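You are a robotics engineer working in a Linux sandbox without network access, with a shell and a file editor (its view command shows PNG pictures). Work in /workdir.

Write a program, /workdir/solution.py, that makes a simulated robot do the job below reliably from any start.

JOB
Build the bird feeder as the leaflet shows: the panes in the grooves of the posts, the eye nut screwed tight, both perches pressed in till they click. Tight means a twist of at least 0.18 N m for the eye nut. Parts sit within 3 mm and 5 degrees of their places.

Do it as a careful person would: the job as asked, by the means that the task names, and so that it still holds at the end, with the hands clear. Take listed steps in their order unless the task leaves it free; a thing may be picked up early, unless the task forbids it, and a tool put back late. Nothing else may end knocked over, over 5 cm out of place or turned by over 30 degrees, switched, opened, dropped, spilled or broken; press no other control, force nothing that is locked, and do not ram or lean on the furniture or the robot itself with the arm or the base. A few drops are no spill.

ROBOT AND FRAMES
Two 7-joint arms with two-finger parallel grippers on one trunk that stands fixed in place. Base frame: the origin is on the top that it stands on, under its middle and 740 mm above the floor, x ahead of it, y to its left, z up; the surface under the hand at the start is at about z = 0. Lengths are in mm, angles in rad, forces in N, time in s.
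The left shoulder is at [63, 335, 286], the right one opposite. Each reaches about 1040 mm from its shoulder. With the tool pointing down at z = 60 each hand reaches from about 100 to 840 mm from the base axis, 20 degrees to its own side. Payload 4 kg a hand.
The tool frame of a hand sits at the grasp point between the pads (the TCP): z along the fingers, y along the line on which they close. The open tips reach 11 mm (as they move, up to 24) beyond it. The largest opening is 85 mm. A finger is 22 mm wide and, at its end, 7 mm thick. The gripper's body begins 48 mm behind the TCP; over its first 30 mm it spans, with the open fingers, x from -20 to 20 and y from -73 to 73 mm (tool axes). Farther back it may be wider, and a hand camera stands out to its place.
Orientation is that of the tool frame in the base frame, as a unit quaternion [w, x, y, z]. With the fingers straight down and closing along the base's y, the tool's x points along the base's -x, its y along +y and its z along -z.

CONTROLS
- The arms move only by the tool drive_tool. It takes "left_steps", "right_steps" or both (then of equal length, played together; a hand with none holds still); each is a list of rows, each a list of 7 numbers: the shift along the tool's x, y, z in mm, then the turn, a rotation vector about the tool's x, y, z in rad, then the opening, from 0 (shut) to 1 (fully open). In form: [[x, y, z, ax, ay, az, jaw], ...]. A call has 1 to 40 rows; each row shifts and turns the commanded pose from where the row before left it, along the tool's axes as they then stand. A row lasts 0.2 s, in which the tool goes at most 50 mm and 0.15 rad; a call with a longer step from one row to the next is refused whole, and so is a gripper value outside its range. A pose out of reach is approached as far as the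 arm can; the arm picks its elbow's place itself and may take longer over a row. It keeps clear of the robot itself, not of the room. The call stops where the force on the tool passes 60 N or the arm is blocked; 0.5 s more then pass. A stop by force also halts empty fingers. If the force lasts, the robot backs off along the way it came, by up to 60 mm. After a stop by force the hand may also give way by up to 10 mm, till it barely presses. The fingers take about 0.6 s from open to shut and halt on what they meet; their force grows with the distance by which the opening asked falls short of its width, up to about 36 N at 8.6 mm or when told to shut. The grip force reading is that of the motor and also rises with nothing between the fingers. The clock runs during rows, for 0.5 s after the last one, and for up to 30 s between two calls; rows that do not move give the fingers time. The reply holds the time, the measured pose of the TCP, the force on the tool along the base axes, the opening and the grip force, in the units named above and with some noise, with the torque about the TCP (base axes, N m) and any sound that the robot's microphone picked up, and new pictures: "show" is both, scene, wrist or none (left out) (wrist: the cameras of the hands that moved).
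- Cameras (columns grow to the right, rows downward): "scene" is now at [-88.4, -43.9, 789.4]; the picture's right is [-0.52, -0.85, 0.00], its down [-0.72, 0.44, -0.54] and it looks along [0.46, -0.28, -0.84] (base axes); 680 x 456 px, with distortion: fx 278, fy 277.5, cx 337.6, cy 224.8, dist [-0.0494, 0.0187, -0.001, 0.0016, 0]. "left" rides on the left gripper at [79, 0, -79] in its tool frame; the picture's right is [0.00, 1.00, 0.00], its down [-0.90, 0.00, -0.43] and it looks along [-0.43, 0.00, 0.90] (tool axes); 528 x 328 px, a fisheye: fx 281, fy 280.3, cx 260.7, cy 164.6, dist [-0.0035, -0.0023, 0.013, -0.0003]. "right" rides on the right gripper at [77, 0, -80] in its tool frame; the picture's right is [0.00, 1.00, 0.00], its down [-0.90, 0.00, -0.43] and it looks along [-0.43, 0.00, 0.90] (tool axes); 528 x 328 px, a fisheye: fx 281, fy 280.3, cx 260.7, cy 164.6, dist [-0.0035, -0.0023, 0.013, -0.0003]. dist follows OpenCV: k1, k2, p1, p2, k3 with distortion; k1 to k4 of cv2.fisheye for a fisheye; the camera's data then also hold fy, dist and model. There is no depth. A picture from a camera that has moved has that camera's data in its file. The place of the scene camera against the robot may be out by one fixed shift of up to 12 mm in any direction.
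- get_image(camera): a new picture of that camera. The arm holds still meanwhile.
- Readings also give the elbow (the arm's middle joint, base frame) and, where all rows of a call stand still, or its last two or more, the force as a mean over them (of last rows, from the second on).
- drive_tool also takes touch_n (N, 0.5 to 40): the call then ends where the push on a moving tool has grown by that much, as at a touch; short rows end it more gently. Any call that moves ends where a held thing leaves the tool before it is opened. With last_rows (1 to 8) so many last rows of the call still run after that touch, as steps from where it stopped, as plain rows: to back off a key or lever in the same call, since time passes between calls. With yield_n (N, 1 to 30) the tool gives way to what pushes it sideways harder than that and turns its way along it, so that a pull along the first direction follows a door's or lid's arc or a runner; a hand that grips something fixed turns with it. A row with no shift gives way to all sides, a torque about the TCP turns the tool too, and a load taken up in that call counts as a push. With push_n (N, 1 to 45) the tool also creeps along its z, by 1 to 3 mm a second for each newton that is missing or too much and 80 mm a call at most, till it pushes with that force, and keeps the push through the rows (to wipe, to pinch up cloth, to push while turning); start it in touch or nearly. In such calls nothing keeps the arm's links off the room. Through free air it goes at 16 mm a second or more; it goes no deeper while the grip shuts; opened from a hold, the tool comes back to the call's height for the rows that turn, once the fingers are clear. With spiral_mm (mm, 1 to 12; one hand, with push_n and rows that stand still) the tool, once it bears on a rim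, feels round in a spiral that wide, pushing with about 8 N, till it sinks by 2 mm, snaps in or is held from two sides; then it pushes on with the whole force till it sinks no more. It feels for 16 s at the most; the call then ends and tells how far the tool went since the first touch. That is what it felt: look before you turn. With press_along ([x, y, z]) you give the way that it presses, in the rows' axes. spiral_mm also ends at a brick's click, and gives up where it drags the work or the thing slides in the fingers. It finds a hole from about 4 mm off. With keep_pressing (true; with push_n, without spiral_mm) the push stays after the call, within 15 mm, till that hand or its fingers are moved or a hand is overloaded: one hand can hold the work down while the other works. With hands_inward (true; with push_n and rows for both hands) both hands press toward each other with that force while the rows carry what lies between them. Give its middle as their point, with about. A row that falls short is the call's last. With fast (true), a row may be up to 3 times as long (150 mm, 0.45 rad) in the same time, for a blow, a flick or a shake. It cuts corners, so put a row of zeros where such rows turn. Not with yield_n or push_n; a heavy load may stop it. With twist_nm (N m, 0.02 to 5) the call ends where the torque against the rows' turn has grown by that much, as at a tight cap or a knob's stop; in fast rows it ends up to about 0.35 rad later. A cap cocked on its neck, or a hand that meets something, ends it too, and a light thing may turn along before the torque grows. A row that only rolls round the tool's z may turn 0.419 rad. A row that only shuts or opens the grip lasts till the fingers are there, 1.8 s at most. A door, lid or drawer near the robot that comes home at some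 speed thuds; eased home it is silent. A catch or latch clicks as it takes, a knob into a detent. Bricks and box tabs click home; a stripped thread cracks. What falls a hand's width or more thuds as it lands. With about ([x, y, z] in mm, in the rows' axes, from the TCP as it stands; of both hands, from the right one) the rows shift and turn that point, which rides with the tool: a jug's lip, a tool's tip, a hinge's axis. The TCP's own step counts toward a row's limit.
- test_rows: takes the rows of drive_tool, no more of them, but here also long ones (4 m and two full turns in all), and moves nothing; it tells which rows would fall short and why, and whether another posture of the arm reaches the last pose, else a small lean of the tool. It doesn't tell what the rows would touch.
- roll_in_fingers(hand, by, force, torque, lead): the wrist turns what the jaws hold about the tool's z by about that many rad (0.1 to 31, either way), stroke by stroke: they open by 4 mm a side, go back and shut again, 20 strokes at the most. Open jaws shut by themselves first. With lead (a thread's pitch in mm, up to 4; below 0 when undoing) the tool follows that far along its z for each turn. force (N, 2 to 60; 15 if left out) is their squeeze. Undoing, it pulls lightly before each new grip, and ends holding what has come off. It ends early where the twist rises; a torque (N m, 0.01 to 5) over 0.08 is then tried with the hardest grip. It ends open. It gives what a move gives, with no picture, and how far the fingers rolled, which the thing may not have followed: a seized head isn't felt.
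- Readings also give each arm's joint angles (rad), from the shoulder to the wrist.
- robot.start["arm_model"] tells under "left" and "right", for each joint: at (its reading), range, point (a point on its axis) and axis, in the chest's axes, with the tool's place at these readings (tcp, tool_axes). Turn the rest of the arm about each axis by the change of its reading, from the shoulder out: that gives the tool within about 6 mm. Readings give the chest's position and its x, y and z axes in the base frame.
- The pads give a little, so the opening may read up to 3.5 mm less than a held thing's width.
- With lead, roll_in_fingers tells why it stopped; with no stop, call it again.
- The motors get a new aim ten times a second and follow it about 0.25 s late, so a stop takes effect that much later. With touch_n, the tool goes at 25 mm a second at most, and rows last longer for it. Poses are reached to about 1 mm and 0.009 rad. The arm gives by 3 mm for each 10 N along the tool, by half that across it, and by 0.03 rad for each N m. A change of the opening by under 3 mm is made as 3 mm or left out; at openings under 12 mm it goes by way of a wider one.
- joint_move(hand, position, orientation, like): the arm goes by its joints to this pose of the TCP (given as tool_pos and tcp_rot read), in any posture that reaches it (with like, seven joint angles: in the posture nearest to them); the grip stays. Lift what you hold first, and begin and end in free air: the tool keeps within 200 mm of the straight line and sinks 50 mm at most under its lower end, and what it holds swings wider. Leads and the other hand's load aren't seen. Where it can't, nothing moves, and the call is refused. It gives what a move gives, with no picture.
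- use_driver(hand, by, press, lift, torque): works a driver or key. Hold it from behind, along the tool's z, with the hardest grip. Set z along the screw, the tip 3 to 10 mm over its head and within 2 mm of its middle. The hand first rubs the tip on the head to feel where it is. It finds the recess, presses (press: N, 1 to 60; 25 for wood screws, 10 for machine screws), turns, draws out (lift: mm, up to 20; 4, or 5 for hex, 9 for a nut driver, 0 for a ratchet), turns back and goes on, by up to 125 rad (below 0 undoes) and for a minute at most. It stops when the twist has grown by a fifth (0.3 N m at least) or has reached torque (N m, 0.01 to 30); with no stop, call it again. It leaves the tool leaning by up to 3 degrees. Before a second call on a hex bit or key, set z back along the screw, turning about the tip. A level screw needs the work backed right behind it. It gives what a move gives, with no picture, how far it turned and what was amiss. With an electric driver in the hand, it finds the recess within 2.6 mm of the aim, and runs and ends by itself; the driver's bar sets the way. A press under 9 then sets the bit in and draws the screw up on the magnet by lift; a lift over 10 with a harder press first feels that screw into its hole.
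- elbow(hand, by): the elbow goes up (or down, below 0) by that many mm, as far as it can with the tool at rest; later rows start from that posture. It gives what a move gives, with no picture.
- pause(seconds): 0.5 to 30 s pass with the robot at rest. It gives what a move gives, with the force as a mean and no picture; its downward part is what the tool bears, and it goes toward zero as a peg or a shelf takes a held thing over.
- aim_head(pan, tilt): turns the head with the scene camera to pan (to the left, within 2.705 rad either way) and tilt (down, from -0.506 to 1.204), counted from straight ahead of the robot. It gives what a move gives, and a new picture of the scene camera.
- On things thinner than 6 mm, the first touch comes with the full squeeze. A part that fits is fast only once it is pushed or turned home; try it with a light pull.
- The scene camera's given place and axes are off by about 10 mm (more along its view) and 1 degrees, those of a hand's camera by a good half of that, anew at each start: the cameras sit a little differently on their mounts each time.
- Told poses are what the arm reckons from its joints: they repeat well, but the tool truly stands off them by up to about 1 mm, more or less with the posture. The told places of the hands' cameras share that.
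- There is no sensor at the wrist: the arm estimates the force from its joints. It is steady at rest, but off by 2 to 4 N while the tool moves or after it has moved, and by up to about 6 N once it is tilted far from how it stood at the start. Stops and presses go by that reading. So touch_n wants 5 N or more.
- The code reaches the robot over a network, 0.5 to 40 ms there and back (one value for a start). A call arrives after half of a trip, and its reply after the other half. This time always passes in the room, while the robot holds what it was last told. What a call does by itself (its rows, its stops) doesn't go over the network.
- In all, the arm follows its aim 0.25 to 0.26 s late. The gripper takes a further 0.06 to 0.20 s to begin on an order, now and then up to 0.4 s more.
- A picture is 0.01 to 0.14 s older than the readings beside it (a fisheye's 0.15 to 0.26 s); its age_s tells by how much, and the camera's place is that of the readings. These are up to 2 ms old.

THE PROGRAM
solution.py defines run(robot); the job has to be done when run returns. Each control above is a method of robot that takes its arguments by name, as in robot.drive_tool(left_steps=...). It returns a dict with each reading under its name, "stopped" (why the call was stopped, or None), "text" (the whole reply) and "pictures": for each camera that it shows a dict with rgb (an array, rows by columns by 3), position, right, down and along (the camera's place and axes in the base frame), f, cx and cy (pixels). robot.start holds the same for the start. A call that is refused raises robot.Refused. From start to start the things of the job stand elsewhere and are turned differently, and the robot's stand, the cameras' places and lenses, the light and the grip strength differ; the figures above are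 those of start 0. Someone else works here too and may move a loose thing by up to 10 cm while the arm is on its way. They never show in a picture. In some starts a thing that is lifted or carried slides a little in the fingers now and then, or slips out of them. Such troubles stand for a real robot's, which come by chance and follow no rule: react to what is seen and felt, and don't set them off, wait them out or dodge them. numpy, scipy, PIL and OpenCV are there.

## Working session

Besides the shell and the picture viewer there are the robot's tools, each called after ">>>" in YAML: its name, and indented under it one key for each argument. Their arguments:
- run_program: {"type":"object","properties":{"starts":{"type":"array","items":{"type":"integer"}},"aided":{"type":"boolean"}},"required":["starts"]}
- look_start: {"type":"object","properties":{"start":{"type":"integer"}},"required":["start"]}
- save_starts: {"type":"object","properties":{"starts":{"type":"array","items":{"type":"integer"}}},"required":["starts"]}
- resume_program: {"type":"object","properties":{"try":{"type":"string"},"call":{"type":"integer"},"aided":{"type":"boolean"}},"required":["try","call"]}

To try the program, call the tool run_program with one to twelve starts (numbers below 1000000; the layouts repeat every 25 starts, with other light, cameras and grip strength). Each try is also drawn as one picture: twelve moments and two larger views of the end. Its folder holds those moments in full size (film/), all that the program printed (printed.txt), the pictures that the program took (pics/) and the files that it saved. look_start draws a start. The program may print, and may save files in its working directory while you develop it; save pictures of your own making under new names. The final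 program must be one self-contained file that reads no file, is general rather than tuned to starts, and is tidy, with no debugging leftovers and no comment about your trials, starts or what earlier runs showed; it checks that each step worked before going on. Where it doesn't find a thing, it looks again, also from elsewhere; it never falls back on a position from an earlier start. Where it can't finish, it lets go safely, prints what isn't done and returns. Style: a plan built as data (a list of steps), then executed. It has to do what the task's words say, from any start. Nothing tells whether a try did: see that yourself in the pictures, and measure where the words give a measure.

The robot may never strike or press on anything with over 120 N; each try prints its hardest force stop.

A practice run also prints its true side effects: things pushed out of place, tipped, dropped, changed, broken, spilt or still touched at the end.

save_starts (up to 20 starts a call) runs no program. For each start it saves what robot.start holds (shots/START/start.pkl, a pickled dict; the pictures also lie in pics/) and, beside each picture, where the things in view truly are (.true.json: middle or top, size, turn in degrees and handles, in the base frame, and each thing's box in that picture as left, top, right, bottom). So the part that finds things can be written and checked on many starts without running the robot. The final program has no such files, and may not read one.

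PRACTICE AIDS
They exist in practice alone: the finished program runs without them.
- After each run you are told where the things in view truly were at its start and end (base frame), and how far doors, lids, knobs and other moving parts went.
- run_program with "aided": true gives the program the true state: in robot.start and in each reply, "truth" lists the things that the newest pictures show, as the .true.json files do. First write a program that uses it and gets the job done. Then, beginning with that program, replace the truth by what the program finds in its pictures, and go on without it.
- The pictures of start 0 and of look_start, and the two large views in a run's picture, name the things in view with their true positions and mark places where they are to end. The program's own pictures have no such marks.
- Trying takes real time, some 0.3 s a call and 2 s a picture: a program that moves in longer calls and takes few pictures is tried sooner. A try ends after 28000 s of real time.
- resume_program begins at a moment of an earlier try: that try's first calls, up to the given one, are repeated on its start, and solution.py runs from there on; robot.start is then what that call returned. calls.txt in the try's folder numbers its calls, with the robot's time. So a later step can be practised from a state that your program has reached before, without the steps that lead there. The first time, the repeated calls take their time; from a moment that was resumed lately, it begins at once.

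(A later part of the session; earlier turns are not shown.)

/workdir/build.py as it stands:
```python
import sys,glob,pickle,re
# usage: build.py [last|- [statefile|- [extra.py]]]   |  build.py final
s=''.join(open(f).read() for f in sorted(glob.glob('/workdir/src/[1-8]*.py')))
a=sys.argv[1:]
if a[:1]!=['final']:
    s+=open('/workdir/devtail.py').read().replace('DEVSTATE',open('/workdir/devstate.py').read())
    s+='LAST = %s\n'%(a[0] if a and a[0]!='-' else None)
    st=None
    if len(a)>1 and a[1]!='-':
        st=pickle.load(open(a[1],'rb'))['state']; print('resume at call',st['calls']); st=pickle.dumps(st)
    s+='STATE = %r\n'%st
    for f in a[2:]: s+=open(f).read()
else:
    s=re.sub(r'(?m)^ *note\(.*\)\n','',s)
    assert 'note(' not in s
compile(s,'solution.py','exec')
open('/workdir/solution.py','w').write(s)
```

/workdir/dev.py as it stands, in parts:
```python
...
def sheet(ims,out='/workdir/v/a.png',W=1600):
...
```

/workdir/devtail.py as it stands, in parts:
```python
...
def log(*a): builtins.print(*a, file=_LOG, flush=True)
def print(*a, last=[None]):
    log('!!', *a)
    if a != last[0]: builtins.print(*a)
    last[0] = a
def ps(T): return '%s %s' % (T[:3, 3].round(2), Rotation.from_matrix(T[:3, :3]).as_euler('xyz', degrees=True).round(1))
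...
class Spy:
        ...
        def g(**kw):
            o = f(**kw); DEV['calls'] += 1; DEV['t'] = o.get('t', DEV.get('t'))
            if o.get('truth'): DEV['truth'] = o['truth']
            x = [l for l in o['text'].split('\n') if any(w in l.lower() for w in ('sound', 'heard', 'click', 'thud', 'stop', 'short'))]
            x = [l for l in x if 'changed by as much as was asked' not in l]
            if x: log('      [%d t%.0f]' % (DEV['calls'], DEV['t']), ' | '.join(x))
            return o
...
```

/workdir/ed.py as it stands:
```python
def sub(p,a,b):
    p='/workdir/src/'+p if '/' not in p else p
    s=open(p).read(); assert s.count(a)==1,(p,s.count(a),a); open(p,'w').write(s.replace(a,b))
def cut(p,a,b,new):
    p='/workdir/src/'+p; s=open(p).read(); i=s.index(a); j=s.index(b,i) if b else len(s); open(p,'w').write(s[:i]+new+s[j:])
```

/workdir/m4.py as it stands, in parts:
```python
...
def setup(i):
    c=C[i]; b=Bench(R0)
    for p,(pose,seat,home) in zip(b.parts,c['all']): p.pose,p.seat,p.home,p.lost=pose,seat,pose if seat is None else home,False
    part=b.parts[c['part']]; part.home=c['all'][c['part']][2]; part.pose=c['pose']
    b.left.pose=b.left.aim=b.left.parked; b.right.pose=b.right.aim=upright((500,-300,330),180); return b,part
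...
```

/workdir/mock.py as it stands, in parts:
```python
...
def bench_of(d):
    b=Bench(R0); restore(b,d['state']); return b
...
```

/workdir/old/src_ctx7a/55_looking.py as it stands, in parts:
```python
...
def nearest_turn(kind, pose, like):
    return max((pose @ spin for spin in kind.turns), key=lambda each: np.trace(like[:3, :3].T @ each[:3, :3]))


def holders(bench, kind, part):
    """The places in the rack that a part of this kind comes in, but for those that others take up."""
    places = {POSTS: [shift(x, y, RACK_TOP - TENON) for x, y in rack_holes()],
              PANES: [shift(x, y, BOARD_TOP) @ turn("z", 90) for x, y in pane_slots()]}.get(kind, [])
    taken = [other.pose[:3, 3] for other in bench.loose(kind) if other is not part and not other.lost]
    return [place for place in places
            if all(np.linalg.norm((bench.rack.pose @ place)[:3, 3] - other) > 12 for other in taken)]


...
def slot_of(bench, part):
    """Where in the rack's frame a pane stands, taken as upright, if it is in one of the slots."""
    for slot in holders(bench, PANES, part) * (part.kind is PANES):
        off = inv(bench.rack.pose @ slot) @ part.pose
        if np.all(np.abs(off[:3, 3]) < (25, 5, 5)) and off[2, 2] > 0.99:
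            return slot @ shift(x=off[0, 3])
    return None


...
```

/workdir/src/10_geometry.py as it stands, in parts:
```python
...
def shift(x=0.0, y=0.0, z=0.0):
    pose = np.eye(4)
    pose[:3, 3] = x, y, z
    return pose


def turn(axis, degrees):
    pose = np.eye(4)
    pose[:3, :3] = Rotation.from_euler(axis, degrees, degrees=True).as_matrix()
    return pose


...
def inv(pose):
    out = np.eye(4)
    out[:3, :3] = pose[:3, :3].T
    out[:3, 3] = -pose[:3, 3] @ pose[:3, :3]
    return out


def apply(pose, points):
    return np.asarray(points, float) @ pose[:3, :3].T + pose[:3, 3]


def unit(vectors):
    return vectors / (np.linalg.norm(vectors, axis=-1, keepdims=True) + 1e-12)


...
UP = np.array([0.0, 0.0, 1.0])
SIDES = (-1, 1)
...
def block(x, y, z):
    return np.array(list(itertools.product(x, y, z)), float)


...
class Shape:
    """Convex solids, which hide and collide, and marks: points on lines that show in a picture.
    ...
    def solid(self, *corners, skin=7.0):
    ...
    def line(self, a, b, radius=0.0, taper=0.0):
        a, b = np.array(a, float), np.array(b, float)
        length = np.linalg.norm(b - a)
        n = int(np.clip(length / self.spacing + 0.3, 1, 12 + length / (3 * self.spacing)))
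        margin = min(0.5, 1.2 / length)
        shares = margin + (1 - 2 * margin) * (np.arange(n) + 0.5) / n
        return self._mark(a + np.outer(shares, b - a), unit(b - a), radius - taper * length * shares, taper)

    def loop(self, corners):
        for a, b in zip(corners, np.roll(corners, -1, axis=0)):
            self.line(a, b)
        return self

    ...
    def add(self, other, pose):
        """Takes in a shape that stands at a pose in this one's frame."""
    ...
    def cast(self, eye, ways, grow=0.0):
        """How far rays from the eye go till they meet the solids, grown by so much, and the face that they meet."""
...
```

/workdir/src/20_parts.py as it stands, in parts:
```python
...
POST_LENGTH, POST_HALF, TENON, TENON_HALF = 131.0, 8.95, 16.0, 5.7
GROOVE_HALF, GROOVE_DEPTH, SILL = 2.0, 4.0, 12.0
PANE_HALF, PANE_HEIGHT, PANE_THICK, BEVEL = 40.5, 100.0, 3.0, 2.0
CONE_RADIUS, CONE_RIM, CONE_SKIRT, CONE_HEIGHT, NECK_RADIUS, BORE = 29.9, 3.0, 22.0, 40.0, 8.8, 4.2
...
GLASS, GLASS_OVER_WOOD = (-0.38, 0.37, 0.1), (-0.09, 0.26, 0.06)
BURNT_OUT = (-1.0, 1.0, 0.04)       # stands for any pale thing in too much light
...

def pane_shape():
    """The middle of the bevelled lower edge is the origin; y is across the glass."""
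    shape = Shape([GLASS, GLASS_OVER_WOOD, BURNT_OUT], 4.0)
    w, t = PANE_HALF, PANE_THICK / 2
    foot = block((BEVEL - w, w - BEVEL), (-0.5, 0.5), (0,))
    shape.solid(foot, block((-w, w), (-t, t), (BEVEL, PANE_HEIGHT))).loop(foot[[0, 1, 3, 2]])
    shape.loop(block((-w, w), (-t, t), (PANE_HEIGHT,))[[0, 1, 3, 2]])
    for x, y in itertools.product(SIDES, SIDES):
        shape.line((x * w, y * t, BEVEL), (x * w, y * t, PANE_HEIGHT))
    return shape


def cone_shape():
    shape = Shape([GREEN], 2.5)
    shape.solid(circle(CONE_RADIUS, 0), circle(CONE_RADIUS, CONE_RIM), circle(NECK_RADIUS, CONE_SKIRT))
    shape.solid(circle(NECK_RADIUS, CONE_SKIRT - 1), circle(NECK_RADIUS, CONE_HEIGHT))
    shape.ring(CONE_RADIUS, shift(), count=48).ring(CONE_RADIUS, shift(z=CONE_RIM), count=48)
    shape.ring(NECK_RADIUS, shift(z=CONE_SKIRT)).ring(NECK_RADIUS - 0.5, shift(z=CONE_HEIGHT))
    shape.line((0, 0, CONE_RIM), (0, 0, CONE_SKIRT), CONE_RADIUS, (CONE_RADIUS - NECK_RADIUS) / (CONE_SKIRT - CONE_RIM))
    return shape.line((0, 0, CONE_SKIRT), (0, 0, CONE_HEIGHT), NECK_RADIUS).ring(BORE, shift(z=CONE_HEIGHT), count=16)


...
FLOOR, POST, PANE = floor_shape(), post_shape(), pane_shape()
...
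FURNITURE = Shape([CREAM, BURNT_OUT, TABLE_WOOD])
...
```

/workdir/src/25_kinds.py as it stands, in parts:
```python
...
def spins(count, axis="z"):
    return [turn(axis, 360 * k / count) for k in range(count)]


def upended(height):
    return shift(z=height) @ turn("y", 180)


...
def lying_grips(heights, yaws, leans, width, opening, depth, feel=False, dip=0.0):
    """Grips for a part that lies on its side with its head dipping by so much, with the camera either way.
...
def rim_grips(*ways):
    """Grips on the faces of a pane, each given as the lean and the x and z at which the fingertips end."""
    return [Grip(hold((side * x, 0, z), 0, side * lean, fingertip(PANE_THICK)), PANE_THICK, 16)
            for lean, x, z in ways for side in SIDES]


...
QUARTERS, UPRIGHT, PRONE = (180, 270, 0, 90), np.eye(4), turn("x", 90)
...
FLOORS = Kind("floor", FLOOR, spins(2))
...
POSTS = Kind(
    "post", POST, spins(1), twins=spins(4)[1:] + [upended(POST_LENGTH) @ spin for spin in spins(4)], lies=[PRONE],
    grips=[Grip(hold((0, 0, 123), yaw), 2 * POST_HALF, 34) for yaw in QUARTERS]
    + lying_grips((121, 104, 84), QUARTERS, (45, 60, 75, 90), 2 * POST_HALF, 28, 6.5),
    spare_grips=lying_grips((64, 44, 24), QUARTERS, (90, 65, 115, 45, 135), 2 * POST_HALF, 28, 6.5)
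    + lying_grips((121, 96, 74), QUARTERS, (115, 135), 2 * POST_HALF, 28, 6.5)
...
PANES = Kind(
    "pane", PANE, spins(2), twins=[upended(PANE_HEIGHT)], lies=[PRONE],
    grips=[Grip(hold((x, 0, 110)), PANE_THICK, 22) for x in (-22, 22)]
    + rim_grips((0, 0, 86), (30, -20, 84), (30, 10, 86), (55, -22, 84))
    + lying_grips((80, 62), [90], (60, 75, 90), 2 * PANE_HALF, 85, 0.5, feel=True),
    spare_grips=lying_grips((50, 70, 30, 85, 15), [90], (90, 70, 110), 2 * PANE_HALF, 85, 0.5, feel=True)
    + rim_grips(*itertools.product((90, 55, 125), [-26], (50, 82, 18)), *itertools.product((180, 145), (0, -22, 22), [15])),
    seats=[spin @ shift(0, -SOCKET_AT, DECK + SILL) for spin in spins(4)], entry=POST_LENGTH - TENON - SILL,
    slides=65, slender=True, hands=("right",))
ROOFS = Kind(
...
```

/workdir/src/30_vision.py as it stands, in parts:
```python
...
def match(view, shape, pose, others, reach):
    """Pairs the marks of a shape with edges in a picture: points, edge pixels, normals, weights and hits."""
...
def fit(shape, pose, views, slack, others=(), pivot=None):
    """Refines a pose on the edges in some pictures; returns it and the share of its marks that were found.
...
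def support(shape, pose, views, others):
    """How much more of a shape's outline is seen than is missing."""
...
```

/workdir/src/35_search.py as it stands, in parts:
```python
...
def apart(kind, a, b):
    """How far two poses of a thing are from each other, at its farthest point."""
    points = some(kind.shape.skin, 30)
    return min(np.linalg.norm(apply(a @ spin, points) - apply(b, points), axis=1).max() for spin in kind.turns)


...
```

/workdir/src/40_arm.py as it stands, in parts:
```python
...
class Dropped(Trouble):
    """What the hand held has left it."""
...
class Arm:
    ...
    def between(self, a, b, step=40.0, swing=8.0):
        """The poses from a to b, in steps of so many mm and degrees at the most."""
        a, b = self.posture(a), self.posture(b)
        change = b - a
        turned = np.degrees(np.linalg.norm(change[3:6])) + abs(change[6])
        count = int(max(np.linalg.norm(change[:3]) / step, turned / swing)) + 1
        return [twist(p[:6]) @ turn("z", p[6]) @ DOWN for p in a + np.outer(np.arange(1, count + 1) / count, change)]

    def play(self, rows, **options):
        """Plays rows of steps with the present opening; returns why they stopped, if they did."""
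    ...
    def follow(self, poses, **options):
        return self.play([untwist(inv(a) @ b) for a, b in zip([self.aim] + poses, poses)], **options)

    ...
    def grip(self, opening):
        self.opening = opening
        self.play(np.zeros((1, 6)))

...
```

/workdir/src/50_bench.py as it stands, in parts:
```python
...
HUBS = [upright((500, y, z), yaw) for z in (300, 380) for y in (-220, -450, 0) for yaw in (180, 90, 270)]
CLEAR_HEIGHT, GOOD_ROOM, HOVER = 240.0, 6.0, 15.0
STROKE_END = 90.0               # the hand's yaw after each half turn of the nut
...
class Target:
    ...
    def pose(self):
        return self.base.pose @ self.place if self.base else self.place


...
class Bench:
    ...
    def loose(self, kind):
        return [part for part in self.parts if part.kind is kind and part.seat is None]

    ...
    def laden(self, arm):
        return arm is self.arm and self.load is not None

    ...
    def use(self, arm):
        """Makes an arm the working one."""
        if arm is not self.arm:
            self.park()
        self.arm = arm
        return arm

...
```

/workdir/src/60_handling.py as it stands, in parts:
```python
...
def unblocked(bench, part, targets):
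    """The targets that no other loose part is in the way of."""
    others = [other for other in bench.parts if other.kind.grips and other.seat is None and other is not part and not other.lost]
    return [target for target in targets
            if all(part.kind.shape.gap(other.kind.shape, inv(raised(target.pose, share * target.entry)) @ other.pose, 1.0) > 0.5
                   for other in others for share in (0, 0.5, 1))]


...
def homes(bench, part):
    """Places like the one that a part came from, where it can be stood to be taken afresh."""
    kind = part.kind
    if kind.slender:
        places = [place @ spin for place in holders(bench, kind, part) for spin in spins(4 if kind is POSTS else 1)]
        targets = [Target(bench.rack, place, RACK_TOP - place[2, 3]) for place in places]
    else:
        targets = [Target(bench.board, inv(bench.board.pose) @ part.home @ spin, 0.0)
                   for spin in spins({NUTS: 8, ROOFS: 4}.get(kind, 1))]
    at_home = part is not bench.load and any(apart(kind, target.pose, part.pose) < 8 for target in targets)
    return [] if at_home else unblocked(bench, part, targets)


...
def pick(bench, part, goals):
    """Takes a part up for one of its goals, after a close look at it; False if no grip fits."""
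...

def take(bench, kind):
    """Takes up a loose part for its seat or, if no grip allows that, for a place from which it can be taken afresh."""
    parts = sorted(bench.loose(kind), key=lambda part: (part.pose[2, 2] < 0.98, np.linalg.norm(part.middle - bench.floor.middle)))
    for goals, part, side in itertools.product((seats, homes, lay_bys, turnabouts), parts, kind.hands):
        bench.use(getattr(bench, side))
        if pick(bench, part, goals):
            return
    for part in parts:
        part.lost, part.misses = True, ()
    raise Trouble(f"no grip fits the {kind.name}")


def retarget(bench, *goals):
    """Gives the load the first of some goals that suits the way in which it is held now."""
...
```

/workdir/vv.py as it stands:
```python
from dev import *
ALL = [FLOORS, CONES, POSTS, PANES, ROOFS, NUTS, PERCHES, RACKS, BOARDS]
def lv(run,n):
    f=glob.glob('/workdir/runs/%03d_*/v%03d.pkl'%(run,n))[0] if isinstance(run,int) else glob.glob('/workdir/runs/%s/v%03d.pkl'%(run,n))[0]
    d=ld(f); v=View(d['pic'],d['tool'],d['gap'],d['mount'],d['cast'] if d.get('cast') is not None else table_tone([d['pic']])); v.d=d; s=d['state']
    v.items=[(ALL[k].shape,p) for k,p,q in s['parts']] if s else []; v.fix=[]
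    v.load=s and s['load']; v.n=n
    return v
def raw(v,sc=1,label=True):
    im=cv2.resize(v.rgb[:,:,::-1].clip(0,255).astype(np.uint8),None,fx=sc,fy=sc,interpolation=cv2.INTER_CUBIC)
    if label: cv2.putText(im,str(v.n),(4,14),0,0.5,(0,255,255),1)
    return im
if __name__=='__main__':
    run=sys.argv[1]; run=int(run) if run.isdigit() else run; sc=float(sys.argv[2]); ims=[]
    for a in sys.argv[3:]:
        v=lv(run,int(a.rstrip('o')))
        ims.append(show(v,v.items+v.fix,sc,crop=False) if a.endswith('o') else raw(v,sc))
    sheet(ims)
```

>>> run_program:
  starts: [3]

```text
start 3: the program ran to its end; ended at 102 s after 41 calls; force stops 0; side effects: bf pane2 is still touched; picture: runs/024_start3/film.png
truly, at the start (base frame, mm): bird feeder floor middle [510.0, -196.0, 101.0], turned 95.0 degrees; seed cone middle [626.0, -39.0, 28.0], turned 82.0 degrees; grooved post middle [624.0, -606.0, 76.0], turned 87.0 degrees; feeder pane middle [430.0, -436.0, 58.0], turned 87.0 degrees; grooved post middle [627.0, -541.0, 76.0], turned 87.0 degrees; feeder pane middle [423.0, -560.0, 58.0], turned 87.0 degrees; grooved post middle [631.0, -476.0, 76.0], turned 177.0 degrees; feeder pane middle [530.0, -441.0, 58.0], turned 87.0 degrees; grooved post middle [634.0, -411.0, 76.0], turned -3.0 degrees; feeder pane middle [523.0, -565.0, 58.0], turned 87.0 degrees; feeder roof middle [480.0, 112.0, 42.0], turned 82.0 degrees; eye nut middle [491.0, -31.0, 27.0], turned 82.0 degrees; round perch middle [611.0, 99.0, 21.0], turned 82.0 degrees; round perch middle [660.0, 92.0, 21.0], turned 82.0 degrees; cream parts board middle [524.0, -503.0, 13.0], turned 87.0 degrees; leaflet middle [248.0, -297.0, 133.0], turned 89.0 degrees
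truly, at the end (base frame, mm): bird feeder floor middle [496.0, -227.0, 101.0], turned 90.0 degrees; seed cone middle [626.0, -39.0, 28.0], turned 82.0 degrees; grooved post middle [624.0, -606.0, 76.0], turned 87.0 degrees; feeder pane middle [430.0, -436.0, 58.0], turned 87.0 degrees; grooved post middle [627.0, -541.0, 76.0], turned 87.0 degrees; feeder pane middle [423.0, -560.0, 58.0], turned 87.0 degrees; grooved post middle [631.0, -476.0, 76.0], turned 177.0 degrees; feeder pane middle [563.0, -128.0, 309.0], turned -161.0 degrees; grooved post middle [634.0, -411.0, 76.0], turned -3.0 degrees; feeder pane middle [523.0, -565.0, 58.0], turned 87.0 degrees; feeder roof middle [480.0, 112.0, 42.0], turned 82.0 degrees; eye nut middle [491.0, -31.0, 27.0], turned 82.0 degrees; round perch middle [611.0, 99.0, 21.0], turned 82.0 degrees; round perch middle [660.0, 92.0, 21.0], turned 82.0 degrees; cream parts board middle [534.0, 64.0, 11.0], turned 82.0 degrees
END after call 41 cpu 19
```

```bash
cd /workdir; grep -h "floor\|left" runs/024_start3/log.txt | cut -c1-160; n=$(ls runs/024_start3/v*.pkl | wc -l); python3 vv.py 024_start3 1.5 $((n-2)) $((n-1))
```

```text
STEP 0 move the left hand aside after call 0 t 0 cpu 1
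STEP 1 find the floor after call 1 t 5.4 cpu 1
   left None 2.03
   left None 8.28
```

View /workdir/v/a.png

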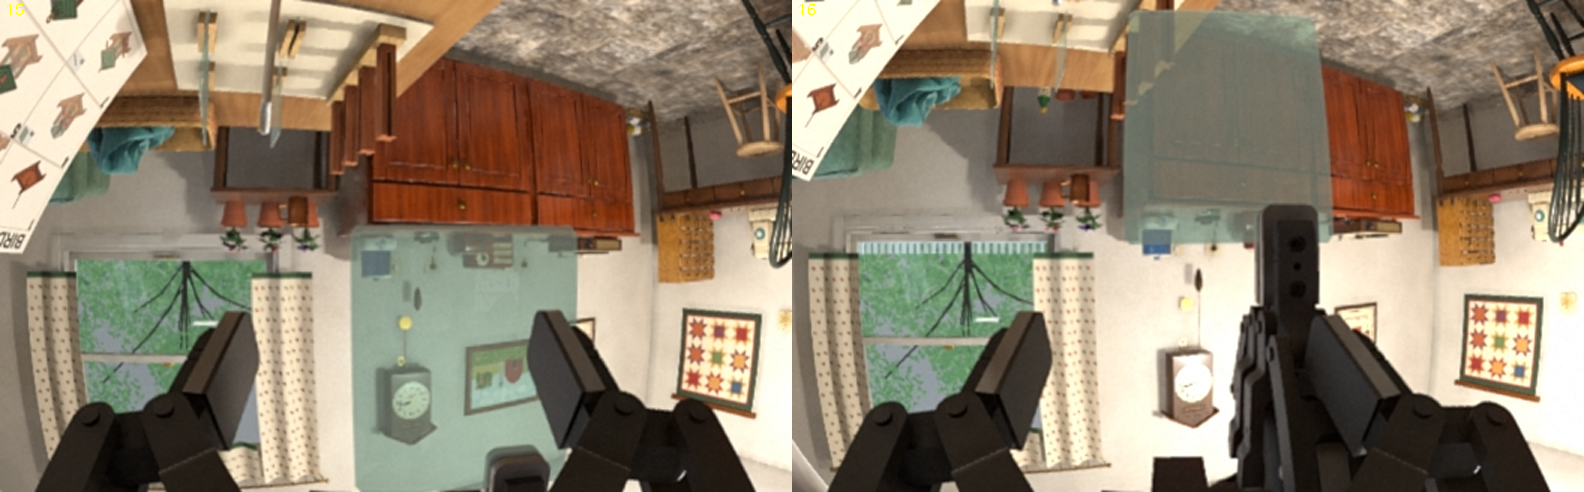

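```bash
cd /workdir && cat > /tmp/t.py <<'E'
import sys; sys.path.insert(0,'/workdir')
from mock import *
ims=[]
for n,u in [(15,(236,152)),(15,(384,153)),(16,(224,9)),(16,(348,11)),(16,(223,161)),(16,(360,162))]:
    v=lv(24,n); ims.append(cv2.resize(cv2.getRectSubPix(v.rgb[:,:,::-1].astype(np.uint8),(32,32),u),None,fx=8,fy=8,interpolation=cv2.INTER_CUBIC))
sheet(ims); print(ps(bench_of(v.d).floor.pose))
E
python3 /tmp/t.py; cat /tmp/m4paneB.txt
```

```text
[ 510.16 -196.22   -0.  ] rpy [0.06 0.05 5.48]
```

View /workdir/v/a.png

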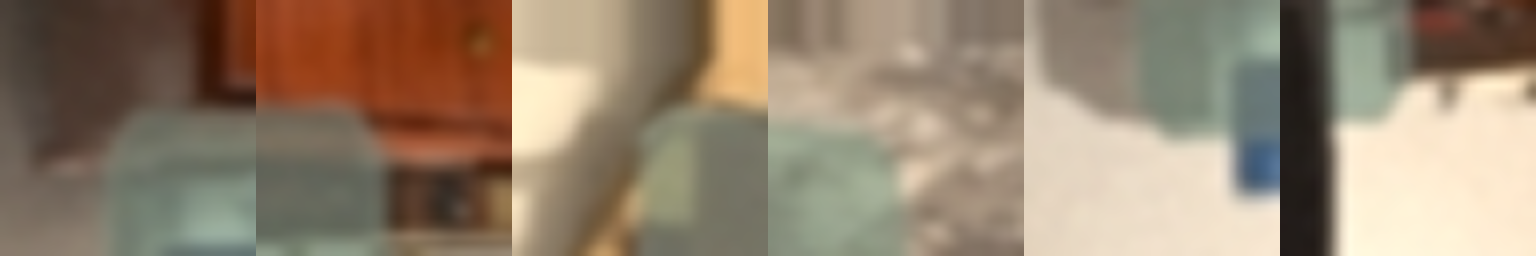

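```bash
cd /workdir; cat > /tmp/t.py <<'E'
import sys; sys.path.insert(0,'/workdir')
from mock import *
import re
def mk(e,cz):
    shape = Shape([GLASS, GLASS_OVER_WOOD, BURNT_OUT], 4.0); w,t=40.5,1.5
    ends=block((2-w,w-2),(-e,e),(0,100)); shape.solid(ends,block((-w,w),(-t,t),(cz,100-cz))).loop(ends[[0,2,6,4]]).loop(ends[[1,3,7,5]])
    for x,y in itertools.product(SIDES,SIDES): shape.line((x*w,y*t,cz),(x*w,y*t,100-cz))
    return shape
S=[PANE,mk(.5,3),mk(1,3),mk(1.5,3)]; R=[]
for run in ('023_start1','023_start7','020_start4','020_start2'):
    for l in open('runs/%s/log.txt'%run):
        m=re.match(r'\s+(held|seen) pane v(\[.*?\]) (\S+) .*-> \[(.*?)\] \[(.*?)\]',l)
        if not m or float(m.group(3))<.6: continue
        V=[lv(run,n) for n in eval(m.group(2))]; V=[v for v in V if v.d['side']=='right']
        P=shift(*map(float,m.group(4).split())); P[:3,:3]=Rotation.from_euler('xyz',list(map(float,m.group(5).split())),degrees=True).as_matrix()
        O=[i for i in V[-1].items if not(i[0] is PANE and np.linalg.norm((i[1]-P)[:3,3])<20)]
        r=[]
        for sh in S:
            Q,share=fit(sh,P,V,(.7,.7,.7,.5,.5,.5),O,P@shift(z=50)); r+=[share,support(sh,Q,V,O)]
        R.append((m.group(1)+str(len(V)),r))
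for k in set(r[0] for r in R): print(k,np.mean([r[1] for r in R if r[0]==k],0))
E
python3 /tmp/t.py; cat /tmp/m4paneB.txt
```

```text
seen1 [0.83 3.47 0.61 0.14 0.87 7.39 0.9  7.88]
seen3 [ 0.77 15.97  0.72 12.93  0.7  14.25  0.76 15.09]
held1 [0.84 5.68 0.81 4.22 0.81 4.5  0.83 6.4 ]
```

```bash
cd /workdir && sleep 200; cat /tmp/m4paneB.txt; cat > /tmp/e.py <<'E'
import sys; sys.path.insert(0,'/workdir')
from ed import *
cut('20_parts.py','def pane_shape','def cone_shape','''def pane_shape():
    """The middle of the lower edge is the origin; y is across the glass. The corners are cut off."""
    shape = Shape([GLASS, GLASS_OVER_WOOD, BURNT_OUT], 4.0)
    w, t = PANE_HALF, PANE_THICK / 2
    ends = block((2 - w, w - 2), (-t, t), (0, PANE_HEIGHT))
    shape.solid(ends, block((-w, w), (-t, t), (3, PANE_HEIGHT - 3))).loop(ends[[0, 2, 6, 4]]).loop(ends[[1, 3, 7, 5]])
    for x, y in itertools.product(SIDES, SIDES):
        shape.line((x * w, y * t, 3), (x * w, y * t, PANE_HEIGHT - 3))
    return shape


''')
sub('20_parts.py','PANE_HALF, PANE_HEIGHT, PANE_THICK, BEVEL = 40.5, 100.0, 3.0, 2.0','PANE_HALF, PANE_HEIGHT, PANE_THICK = 40.5, 100.0, 3.0')
sub('25_kinds.py','"pane", PANE, spins(2), twins=[upended(PANE_HEIGHT)], lies=[PRONE],','"pane", PANE, spins(2) + [upended(PANE_HEIGHT) @ spin for spin in spins(2)], lies=[PRONE],')
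sub('25_kinds.py','lying_grips((50, 70, 30, 85, 15), [90], (90, 70, 110)','lying_grips((50, 70, 85), [90], (90, 70, 110)')
sub('25_kinds.py','rim_grips(*itertools.product((90, 55, 125), [-26], (50, 82, 18)), *itertools.product((180, 145), (0, -22, 22), [15])),','rim_grips(*itertools.product((90, 55, 125), [-26], (50, 82))),')
sub('25_kinds.py','for spin in spins(4)], entry=POST_LENGTH - TENON - SILL,\n    slides=65,','for spin in spins(4)], seat_turns=spins(2),\n    entry=POST_LENGTH - TENON - SILL, slides=65,')
sub('55_looking.py','''    taken = [other.pose[:3, 3] for other in bench.loose(kind) if other is not part and not other.lost]
''','''    taken = [nearest_turn(kind, other.pose, bench.rack.pose @ turn("z", 90))[:3, 3]
             for other in bench.loose(kind) if other is not part and not other.lost]
''')
sub('55_looking.py','off = inv(bench.rack.pose @ slot) @ part.pose','off = nearest_turn(PANES, inv(bench.rack.pose @ slot) @ part.pose, UPRIGHT)')
sub('60_handling.py','(part.pose[2, 2] < 0.98, np','(abs(part.pose[2, 2]) < 0.98, np')
E
python3 /tmp/e.py; grep -n BEVEL src/*.py; ps aux | grep m4.py | head -3
```

```text
pane 72 {'seatr': 41, 'lay_r seatr': 15, 'NOGRIP': 13, 'homer seatr': 3} tmax 69
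   NOGRIP 54 m[377, -222, 33] tilt 100 hd -84 ny 11
   NOGRIP 58 m[530, -229, 63] tilt 26 hd 145 ny 116
   NOGRIP 93 m[555, -189, 55] tilt 88 hd -52 ny 122
   NOGRIP 136 m[497, -353, 19] tilt 92 hd 3 ny 23
   NOGRIP 173 m[589, -219, 63] tilt 81 hd -44 ny 112
   NOGRIP 210 m[484, -265, 63] tilt 27 hd 47 ny 63
   NOGRIP 212 m[527, -228, 64] tilt 101 hd -76 ny 114
   NOGRIP 249 m[527, -231, 64] tilt 23 hd 61 ny 67
   NOGRIP 290 m[508, -194, 59] tilt 99 hd -155 ny 125
   NOGRIP 329 m[523, -212, 66] tilt 17 hd -85 ny 107
   NOGRIP 333 m[399, -198, 36] tilt 133 hd -171 ny 137
   NOGRIP 368 m[376, -107, 28] tilt 90 hd -59 ny 139
   NOGRIP 448 m[394, -319, 5] tilt 90 hd 90 ny 174
agent     2479  0.0  0.0   4320  2660 ?        S    08:20   0:00 grep m4.py
```

```bash
cd /workdir && export OMP_NUM_THREADS=1; ORDER=B python3 m4.py pane 54 58 93 136 173 210 212 249 290 329 333 368 448 132 296; cat > rd.py <<'E'
# rd.py kind cases: draws simulated drops
import sys; A=sys.argv[:]; sys.argv=A[:2]
from m4 import *
def render(items,eye,at,n=200,f=330):
    z=unit(at-eye); x=unit(np.cross(z,UP)); y=np.cross(z,x); g=np.stack(np.meshgrid(np.arange(n)-n/2,np.arange(n)-n/2),-1).reshape(-1,2)
    rays=unit(z*f+g[:,:1]*x+g[:,1:]*y); depth=np.full(len(rays),1e4); col=np.full((len(rays),3),90.); F=np.zeros(len(rays))
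    for k,(sh,P,c) in enumerate(items):
        d,face=sh.cast(apply(inv(P),eye),rays@P[:3,:3]); m=d<depth; depth[m]=d[m]; col[m]=c; F[m]=face[m]+10000*k+1
    im=col.reshape(n,n,3); F=F.reshape(n,n); im[:-1,:-1][(F[1:,:-1]!=F[:-1,:-1])|(F[:-1,1:]!=F[:-1,:-1])]*=.5; return im.astype(np.uint8)
ims=[]
for i in A[2:]:
    b,part=setup(int(i)); I=[(p.kind.shape,p.pose,(255,255,0) if p is part else (90,140,220) if p.kind in(FLOORS,POSTS) else (200,220,220)) for p in b.parts]+[(FURNITURE,np.eye(4),(160,100,160))]
    im=render(I,part.middle+(190,-130,330),part.middle); cv2.putText(im,i,(3,14),0,.5,(0,255,255)); ims.append(im)
sheet(ims)
E
python3 rd.py pane 54 58 93 136 173 210 212 249 290 329 333 368 448 132 296
```

```text
pane 15 {'NOGRIP': 12, 'seatr': 2, 'lay_r seatr': 1} tmax 70
   NOGRIP 54 m[377, -222, 33] tilt 100 hd -84 ny 11
   NOGRIP 58 m[530, -229, 63] tilt 26 hd 145 ny 116
   NOGRIP 93 m[555, -189, 55] tilt 88 hd -52 ny 122
   NOGRIP 136 m[497, -353, 19] tilt 92 hd 3 ny 23
   NOGRIP 173 m[589, -219, 63] tilt 81 hd -44 ny 112
   NOGRIP 210 m[484, -265, 63] tilt 27 hd 47 ny 63
   NOGRIP 249 m[527, -231, 64] tilt 23 hd 61 ny 67
   NOGRIP 290 m[508, -194, 59] tilt 99 hd -155 ny 125
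   NOGRIP 329 m[523, -212, 66] tilt 17 hd -85 ny 107
   NOGRIP 333 m[399, -198, 36] tilt 133 hd -171 ny 137
   NOGRIP 368 m[376, -107, 28] tilt 90 hd -59 ny 139
   NOGRIP 448 m[394, -319, 5] tilt 90 hd 90 ny 174
```

View /workdir/v/a.png

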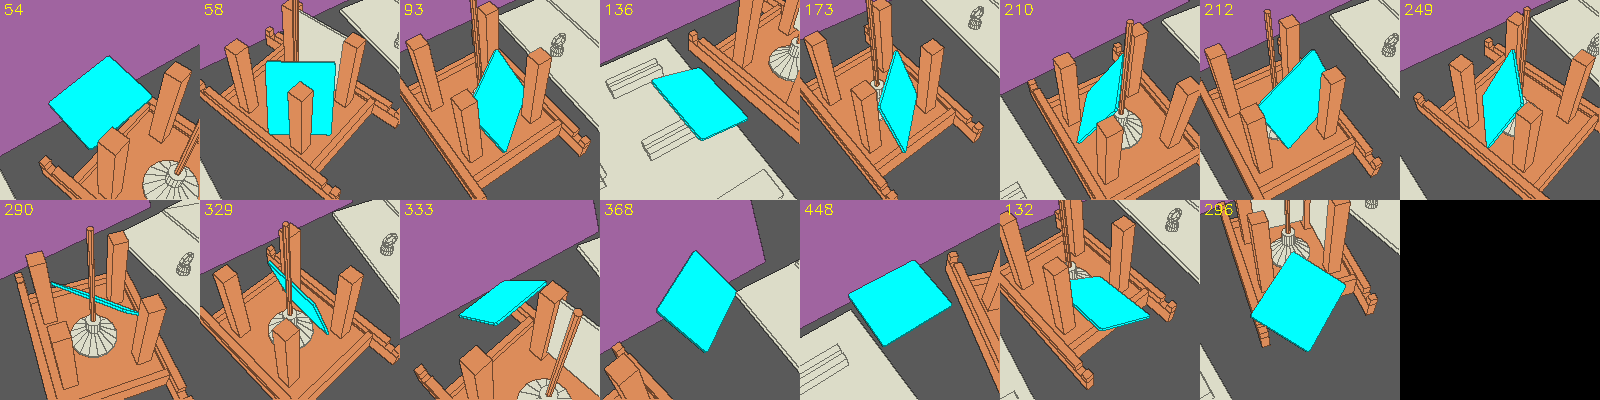

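```bash
cd /workdir && cat > /tmp/e.py <<'E'
import sys; sys.path.insert(0,'/workdir')
from ed import *
sub('60_handling.py','''    at_home = part is not bench.load and any(apart(kind, target.pose, part.pose) < 8 for target in targets)
    return [] if at_home else unblocked(bench, part, targets)
''','''    return unblocked(bench, part, targets)
''')
cut('60_handling.py','def take','    for part in parts:\n        part.lost, part.misses','''def take(bench, kind):
    """Takes up a loose part for its seat or, if no grip allows that, for a place from which it can be taken afresh.

    A stray part comes first if it lies at the feeder, and last if it lies among the others.
    """
    parts = sorted(bench.loose(kind), key=lambda part: np.linalg.norm(part.middle - bench.floor.middle))
    strays = [part for part in parts if all(apart(kind, home.pose, part.pose) > 8 for home in homes(bench, part))]
    for part in sorted(parts, key=lambda part: part in strays and abs((part.middle - bench.floor.middle)[1]) > AT_FEEDER):
        for goals, side in itertools.product([seats] + [homes, lay_bys, turnabouts] * (part in strays), kind.hands):
            bench.use(getattr(bench, side))
            if pick(bench, part, goals):
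                return
''')
sub('50_bench.py','CLEAR_HEIGHT, GOOD_ROOM, HOVER = 240.0, 6.0, 15.0','CLEAR_HEIGHT, GOOD_ROOM, HOVER, AT_FEEDER = 240.0, 6.0, 15.0, 110.0')
E
python3 /tmp/e.py; cat > x5.py <<'E'

# practice only: let go of the load part of the way through its first carry
AT_FEEDER = 1e9
_drive = Bench.drive; _done = set(); _rng = []
def _dropping(self, arm, route):
    part = self.load
    if self.laden(arm) and route and id(part) not in _done:
        _done.add(id(part))
        if not _rng: _rng.append(np.random.default_rng(int(abs(self.right.mount).sum() * 1e4) + SEED))
        if _rng[0].random() < ODDS.get(part.kind.name, 0):
            poses = [arm.aim]
            for g in route: poses += arm.between(poses[-1], g, 15.0)
            k = _rng[0].integers(1, len(poses))
            arm.follow(poses[1:k + 1]); arm.grip(min(85, self.grip.width + 14)); arm.play(np.zeros((4, 6))); arm.grip(0)
            log('INJECT', part.kind.name, k, len(poses), ps(arm.pose @ self.in_hand))
            raise Dropped("INJECTED")
    return _drive(self, arm, route)
Bench.drive = _dropping
_print = print
def print(*a): log('!!', *a) if 'GAVE' not in a[0] and 'END' not in a[0] else _print(*a)
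E
cat > x5a.py <<'E'
SEED = 0; ODDS = {'post': 0.5, 'pane': 1}
E
python3 build.py 13 - x5.py x5a.py
```

```text
(no output)
```

>>> run_program:
  starts: [4,5]
  aided: true

```text
start 4: the program ran to its end; ended at 791 s after 360 calls; force stops 0; side effects: none; picture: runs/025_start4/film.png
truly, at the start (base frame, mm): bird feeder floor middle [505.0, -218.0, 101.0], turned 105.0 degrees; seed cone middle [634.0, -11.0, 28.0], turned 86.0 degrees; grooved post middle [626.0, -597.0, 76.0], turned 89.0 degrees; feeder pane middle [426.0, -434.0, 58.0], turned 89.0 degrees; grooved post middle [627.0, -532.0, 76.0], turned 89.0 degrees; feeder pane middle [424.0, -558.0, 58.0], turned 89.0 degrees; grooved post middle [628.0, -467.0, 76.0], turned 179.0 degrees; feeder pane middle [526.0, -436.0, 58.0], turned 89.0 degrees; grooved post middle [630.0, -402.0, 76.0], turned -1.0 degrees; feeder pane middle [524.0, -560.0, 58.0], turned 89.0 degrees; feeder roof middle [478.0, 129.0, 42.0], turned 86.0 degrees; eye nut middle [499.0, -13.0, 27.0], turned 86.0 degrees; round perch middle [609.0, 126.0, 21.0], turned 86.0 degrees; round perch middle [658.0, 123.0, 21.0], turned 86.0 degrees; cream parts board middle [523.0, -498.0, 13.0], turned 89.0 degrees; teal t-shirt middle [264.0, -746.0, 44.0], its own corners (two of the hem, then the upper outer ends) [[257.0, -748.0, 33.0], [251.0, -743.0, 7.0], [325.0, -756.0, 6.0], [181.0, -777.0, 6.0]], the middle of its top edge [262.0, -804.0, 7.0], 15% lying open
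truly, at the end (base frame, mm): bird feeder floor middle [506.0, -218.0, 101.0], turned 105.0 degrees; seed cone middle [505.0, -218.0, 38.0], turned 59.0 degrees; grooved post middle [474.0, -277.0, 68.0], turned 15.0 degrees; feeder pane middle [518.0, -266.0, 80.0], turned 14.0 degrees; grooved post middle [563.0, -253.0, 68.0], turned 105.0 degrees; feeder pane middle [535.0, -207.0, 144.0], turned -115.0 degrees; grooved post middle [538.0, -159.0, 68.0], turned -165.0 degrees; feeder pane middle [493.0, -171.0, 80.0], turned -164.0 degrees; grooved post middle [449.0, -184.0, 68.0], turned -75.0 degrees; feeder pane middle [462.0, -230.0, 81.0], turned -75.0 degrees; feeder roof middle [478.0, 129.0, 42.0], turned 86.0 degrees; eye nut middle [499.0, -13.0, 27.0], turned 86.0 degrees; round perch middle [609.0, 126.0, 21.0], turned 86.0 degrees; round perch middle [658.0, 123.0, 21.0], turned 86.0 degrees; cream parts board middle [523.0, -498.0, 13.0], turned 89.0 degrees; scrap tray middle [280.0, 315.0, 23.0], turned 90.0 degrees
END after call 360 cpu 77

start 5: the program ran to its end; ended at 869 s after 346 calls; force stops 0; side effects: none; picture: runs/025_start5/film.png
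truly, at the start (base frame, mm): bird feeder floor middle [533.0, -203.0, 101.0], turned 92.0 degrees; seed cone middle [638.0, -42.0, 28.0], turned 88.0 degrees; grooved post middle [620.0, -599.0, 76.0], turned 89.0 degrees; feeder pane middle [420.0, -435.0, 58.0], turned 89.0 degrees; grooved post middle [621.0, -534.0, 76.0], turned 89.0 degrees; feeder pane middle [418.0, -559.0, 58.0], turned 89.0 degrees; grooved post middle [622.0, -469.0, 76.0], turned 179.0 degrees; feeder pane middle [520.0, -437.0, 58.0], turned 89.0 degrees; grooved post middle [623.0, -404.0, 76.0], turned -1.0 degrees; feeder pane middle [518.0, -561.0, 58.0], turned 89.0 degrees; feeder roof middle [477.0, 93.0, 42.0], turned 88.0 degrees; eye nut middle [503.0, -48.0, 27.0], turned 88.0 degrees; round perch middle [608.0, 94.0, 21.0], turned 88.0 degrees; round perch middle [658.0, 93.0, 21.0], turned 88.0 degrees; cream parts board middle [517.0, -499.0, 13.0], turned 89.0 degrees; cream parts board middle [536.0, 51.0, 11.0], turned 88.0 degrees
truly, at the end (base frame, mm): bird feeder floor middle [533.0, -202.0, 101.0], turned 92.0 degrees; seed cone middle [533.0, -202.0, 38.0], turned -49.0 degrees; grooved post middle [489.0, -250.0, 68.0], turned 3.0 degrees; feeder pane middle [536.0, -248.0, 80.0], turned 2.0 degrees; grooved post middle [581.0, -246.0, 68.0], turned 93.0 degrees; feeder pane middle [512.0, -374.0, 17.0], turned 73.0 degrees; grooved post middle [577.0, -154.0, 68.0], turned -177.0 degrees; feeder pane middle [531.0, -156.0, 80.0], turned -177.0 degrees; grooved post middle [485.0, -158.0, 68.0], turned -88.0 degrees; feeder pane middle [579.0, -200.0, 80.0], turned 92.0 degrees; feeder roof middle [477.0, 93.0, 42.0], turned 88.0 degrees; eye nut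 middle [503.0, -48.0, 27.0], turned 88.0 degrees; round perch middle [608.0, 94.0, 21.0], turned 88.0 degrees; round perch middle [658.0, 93.0, 21.0], turned 88.0 degrees; cream parts board middle [517.0, -499.0, 13.0], turned 89.0 degrees; leaflet middle [245.0, -226.0, 133.0], turned 91.0 degrees
GAVE UP at 12 slide pane 4 into its grooves
```

```bash
cd /workdir && cat > lg.sh <<'E'
# lg.sh dir: brief story
grep -h "^STEP\|^!!\|INJECT \| grip \|gripped\|lowered\|spiral\|push\|Traceback" runs/$1/log.txt | grep -v INJECTED | sed 's/ after call.*//; s/^!! [^:]*:/!!/; s/  */ /g; s/^\(STEP [0-9]*\).*/\n\1/; s/\(grip\) 3.0 \(.\)[a-z]* \([^ ]* [^ ]*\).*/\1 \2 \3/; s/\(gripped [^ ]*\).*/\1/; s/\(lowered [^ ]*\).*/\1/' | grep -v "grip 0.0" | uniq -c | sed 's/^ *1 //; s/^ *//' | tr '\n' ';' | sed 's/;;/\n/g' | cut -c1-${2:-900}; echo
E
sh lg.sh 025_start4; sh lg.sh 025_start5
```

```text
;STEP 0
STEP 1
STEP 2
STEP 3
STEP 4;grip r 4.93 0;gripped 17.5;lowered 0.58
STEP 5;grip r 5.7 0;gripped 18.0;lowered -0.08
STEP 6;grip r 5.48 1;gripped 18.0;INJECT post 8 28 [ 595.58 -356.06 62.42] [ 0.1 -0.1 -174.8];grip r 6.0 1;gripped 18.0;lowered -0.15
STEP 7;grip r 4.93 0;gripped 18.0;lowered -0.2
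STEP 8;grip r 4.19 0;gripped 18.0;INJECT post 7 38 [ 585.1 -510.81 82.34] [ 0.1 0. 69.9];grip r 5.99 0;gripped 18.0;lowered 0.09
STEP 9;grip r 4.23 0;gripped 2.8;!! the part slipped out of the fingers;grip r 4.23 0;gripped 2.8;INJECT pane 27 39 [ 493.58 -174.79 307.39] [ 0.1 -0.1 -164.3];grip r 3.37 0;gripped 2.8;lowered 0.09
STEP 10;grip r 3.93 0;gripped 2.8;INJECT pane 15 31 [ 476.69 -303.39 146.03] [ 0.2 -0. -153.7];grip r -1.24 14;gripped 80.8;lowered 53.64
STEP 11;grip r 3.85 0;gripped 2.8;INJECT pane 4 33 [ 515.36 -508.26 59.33] [ 0. 0.1 115.7];grip r 2.01 9;gripped 3.2;lowered 36.13
STEP 12;grip r 3.94 0;gripped 2.8;INJECT pane 29 34 [ 544.23 -219.73 183.2 ] [ 0.2 -0.4 -81.6];!! END;

;STEP 0
STEP 1
STEP 2
STEP 3
STEP 4;grip r 4.94 0;gripped 18.2;!! the part slipped out of the fingers;grip r 4.94 0;gripped 16.8;lowered 0.37
STEP 5;grip r 5.29 0;gripped 18.2;lowered -0.22
STEP 6;grip r 5.63 1;gripped 18.2;lowered 0.08
STEP 7;grip r 5.1 0;gripped 18.2;lowered 0.28
STEP 8;grip r 4.34 0;gripped 18.2;lowered 0.53
STEP 9;grip r 3.39 0;gripped 2.6;INJECT pane 19 36 [ 523.61 -228.41 213.22] [ -0. -0.1 157.3];grip r 3.37 0;gripped 2.6;lowered 0.24
STEP 10;grip r 3.12 0;gripped 2.6;INJECT pane 9 35 [ 475.73 -352.01 124.06] [ 0.2 0.2 90.4];grip r 1.8 12;gripped 80.9;lowered 47.85
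STEP 11;grip r 3.05 0;gripped 2.6;INJECT pane 5 31 [ 527.64 -495.83 65.17] [-0.1 0.1 89.5];grip r 3.21 4;gripped 2.6;lowered 23.55
STEP 12;grip r 3.72 0;gripped 2.6;INJECT pane 16 31 [ 457.84 -348.1 127.48] [ 0.1 -0.2 91.3];4  grip 3.0 right -inf;!! no grip fits the pane;4  grip 3.0 right -inf;!! no grip fits the pane;4  grip 3.0 right -inf;!! no grip fits the pane;4  grip 3.0 right -inf;!! no grip fits the pane;4  grip 3.0 right -inf;!! no grip fits the pane;4  grip 3.0 right -inf;!! no grip fits the pane;4  grip 3.0 right -inf;!! no grip fits the pane;4  grip 3.0 right -inf;!! no grip fits the pane;4  grip 3.0 right -inf;!! no grip fits the pane;!! GAVE UP at 12 slide pane 4 into its grooves;
```

```bash
cd /workdir && sed -n '/^STEP 12/,$p' runs/025_start4/log.txt | cut -c1-170; sed -n '/^STEP 12/,$p' runs/025_start5/log.txt | head -12| cut -c1-170; n=$(ls runs/025_start4/v*.pkl | wc -l); python3 vv.py 025_start4 1 $((n-3)) $((n-2)) $((n-1))
```

```text
STEP 12 slide pane 4 into its grooves after call 320 t 696.8 cpu 67
   grip 3.0 right 3.94 0 [ 421.2  -580.44  117.73] [-179.9   -0.1  -91.1] [ 544.5  -185.18  140.22] [180.    0.  105.3] 0
   seen board with the rack v[95] 0.95 moved [-0.26 -0.34  0.17] [0.  0.2 0.1] -> [ 522.86 -498.92    0.03] [-0.  0. -1.]
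   gripped 2.8 [-0.2  -0.43  0.55]
INJECT pane 29 34 [ 544.23 -219.73  183.2 ] [  0.2  -0.4 -81.6]
!! slide pane 4 into its grooves: INJECTED
   seen floor v[96, 97, 98] 0.66 moved [ 0.04 -0.32 -0.14] [-0.  0.  0.] -> [ 506.12 -218.88    0.07] [-0.   0.  15.3]
   seen pane v[96, 97, 98] 0.55 moved [ 193.47 -151.11 -176.11] [ -3.6   1.  -10.9] -> [ 423.99 -434.33    7.79] [ 3.4 -0.4 87.5]
   seen pane v[99, 100, 101] 0.12 moved [ 1.66 -1.67 -3.23] [ 0.7 -1.   1.6] -> [ 422.07 -435.89    4.66] [ -2.6  -0.6 -90.8]
   seen pane: none
   seen roof v[102, 103, 104] 0.88 moved [ 0.08 -0.12  0.35] [ 0.1 -0.1  0. ] -> [477.9  128.4    8.51] [-0.1 -0.1 -3.6]
   seen eye nut v[102, 103, 104] 0.83 moved [ 0.26 -0.01  0.06] [ 0.2  0.1 -1. ] -> [498.98 -12.97   8.58] [ 0.4  0.1 86.2]
   seen plain board v[102, 103, 104] 1.00 moved [ 0.   -0.08 -0.04] [-0. -0.  0.] -> [534.99  84.53  -0.01] [ 0.  -0.  -3.6]
   seen perch v[102, 103, 104] 0.91 moved [1.14 0.14 1.62] [-0.  -0.2  0.1] -> [608.85 127.02  21.42] [ 0.   0.  86.5]
   seen pane v[102, 103, 104] 0.50 moved [ 333.14  -72.99 -176.86] [-3.2  0.6 -9.2] -> [ 521.76 -561.03    8.29] [ 3.  -0.  89.2]
   seen pane v[105, 106, 107] 0.18 moved [-1.3   0.82 -0.48] [4.1 0.5 0.6] -> [ 522.57 -559.74    7.77] [  1.2   0.5 -90.2]
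   seen pane: none
   seen board with the rack v[108, 109, 110] 0.99 moved [-0.03  0.31 -0.12] [-0.  -0.1 -0.1] -> [ 522.83 -498.61   -0.09] [-0.  -0.  -1.1]
   seen pane v[108, 109, 110] 0.93 moved [ -13.11    8.77 -153.03] [-1.   0.3  6.3] -> [ 551.73 -206.39   30.12] [  0.8   0.  104.7]
!! END after call 360 cpu 77
STEP 12 slide pane 4 into its grooves after call 274 t 591.8 cpu 57
   grip 3.0 right 3.72 0 [ 415.25 -581.58  118.5 ] [-180.    -0.1  -91.1] [ 488.42 -225.72  140.36] [180.    0.  -87.6] 0
   seen board with the rack v[85] 0.96 moved [-0.23 -0.18 -0.25] [0.  0.1 0.1] -> [ 516.58 -499.65    0.19] [-0.  0. -1.]
   gripped 2.6 [ 0.05  0.03 -1.71]
      [282 t609] heard: thud
INJECT pane 16 31 [ 457.84 -348.1   127.48] [ 0.1 -0.2 91.3]
!! slide pane 4 into its grooves: INJECTED
   seen pane v[86, 87, 88] 0.39 moved [-210.94   46.65 -118.47] [-3.3  0.3 -3.2] -> [ 415.81 -559.56    8.21] [-3.3  0.  88.1]
   seen pane v[86, 87, 88] 1.00 moved [ -43.01 -101.1  -109.08] [-87.5  29.1   0.7] -> [ 463.99 -359.76   14.53] [87.9 18.6 72.7]
   seen pane v[89, 90, 91] 0.97 moved [ 0.25 -0.19 -0.13] [ 0.  -0.2  1.2] -> [ 559.94 -388.12   18.19] [-92.1  19.8  72.8]
   grip 3.0 right -inf
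   grip 3.0 right -inf
```

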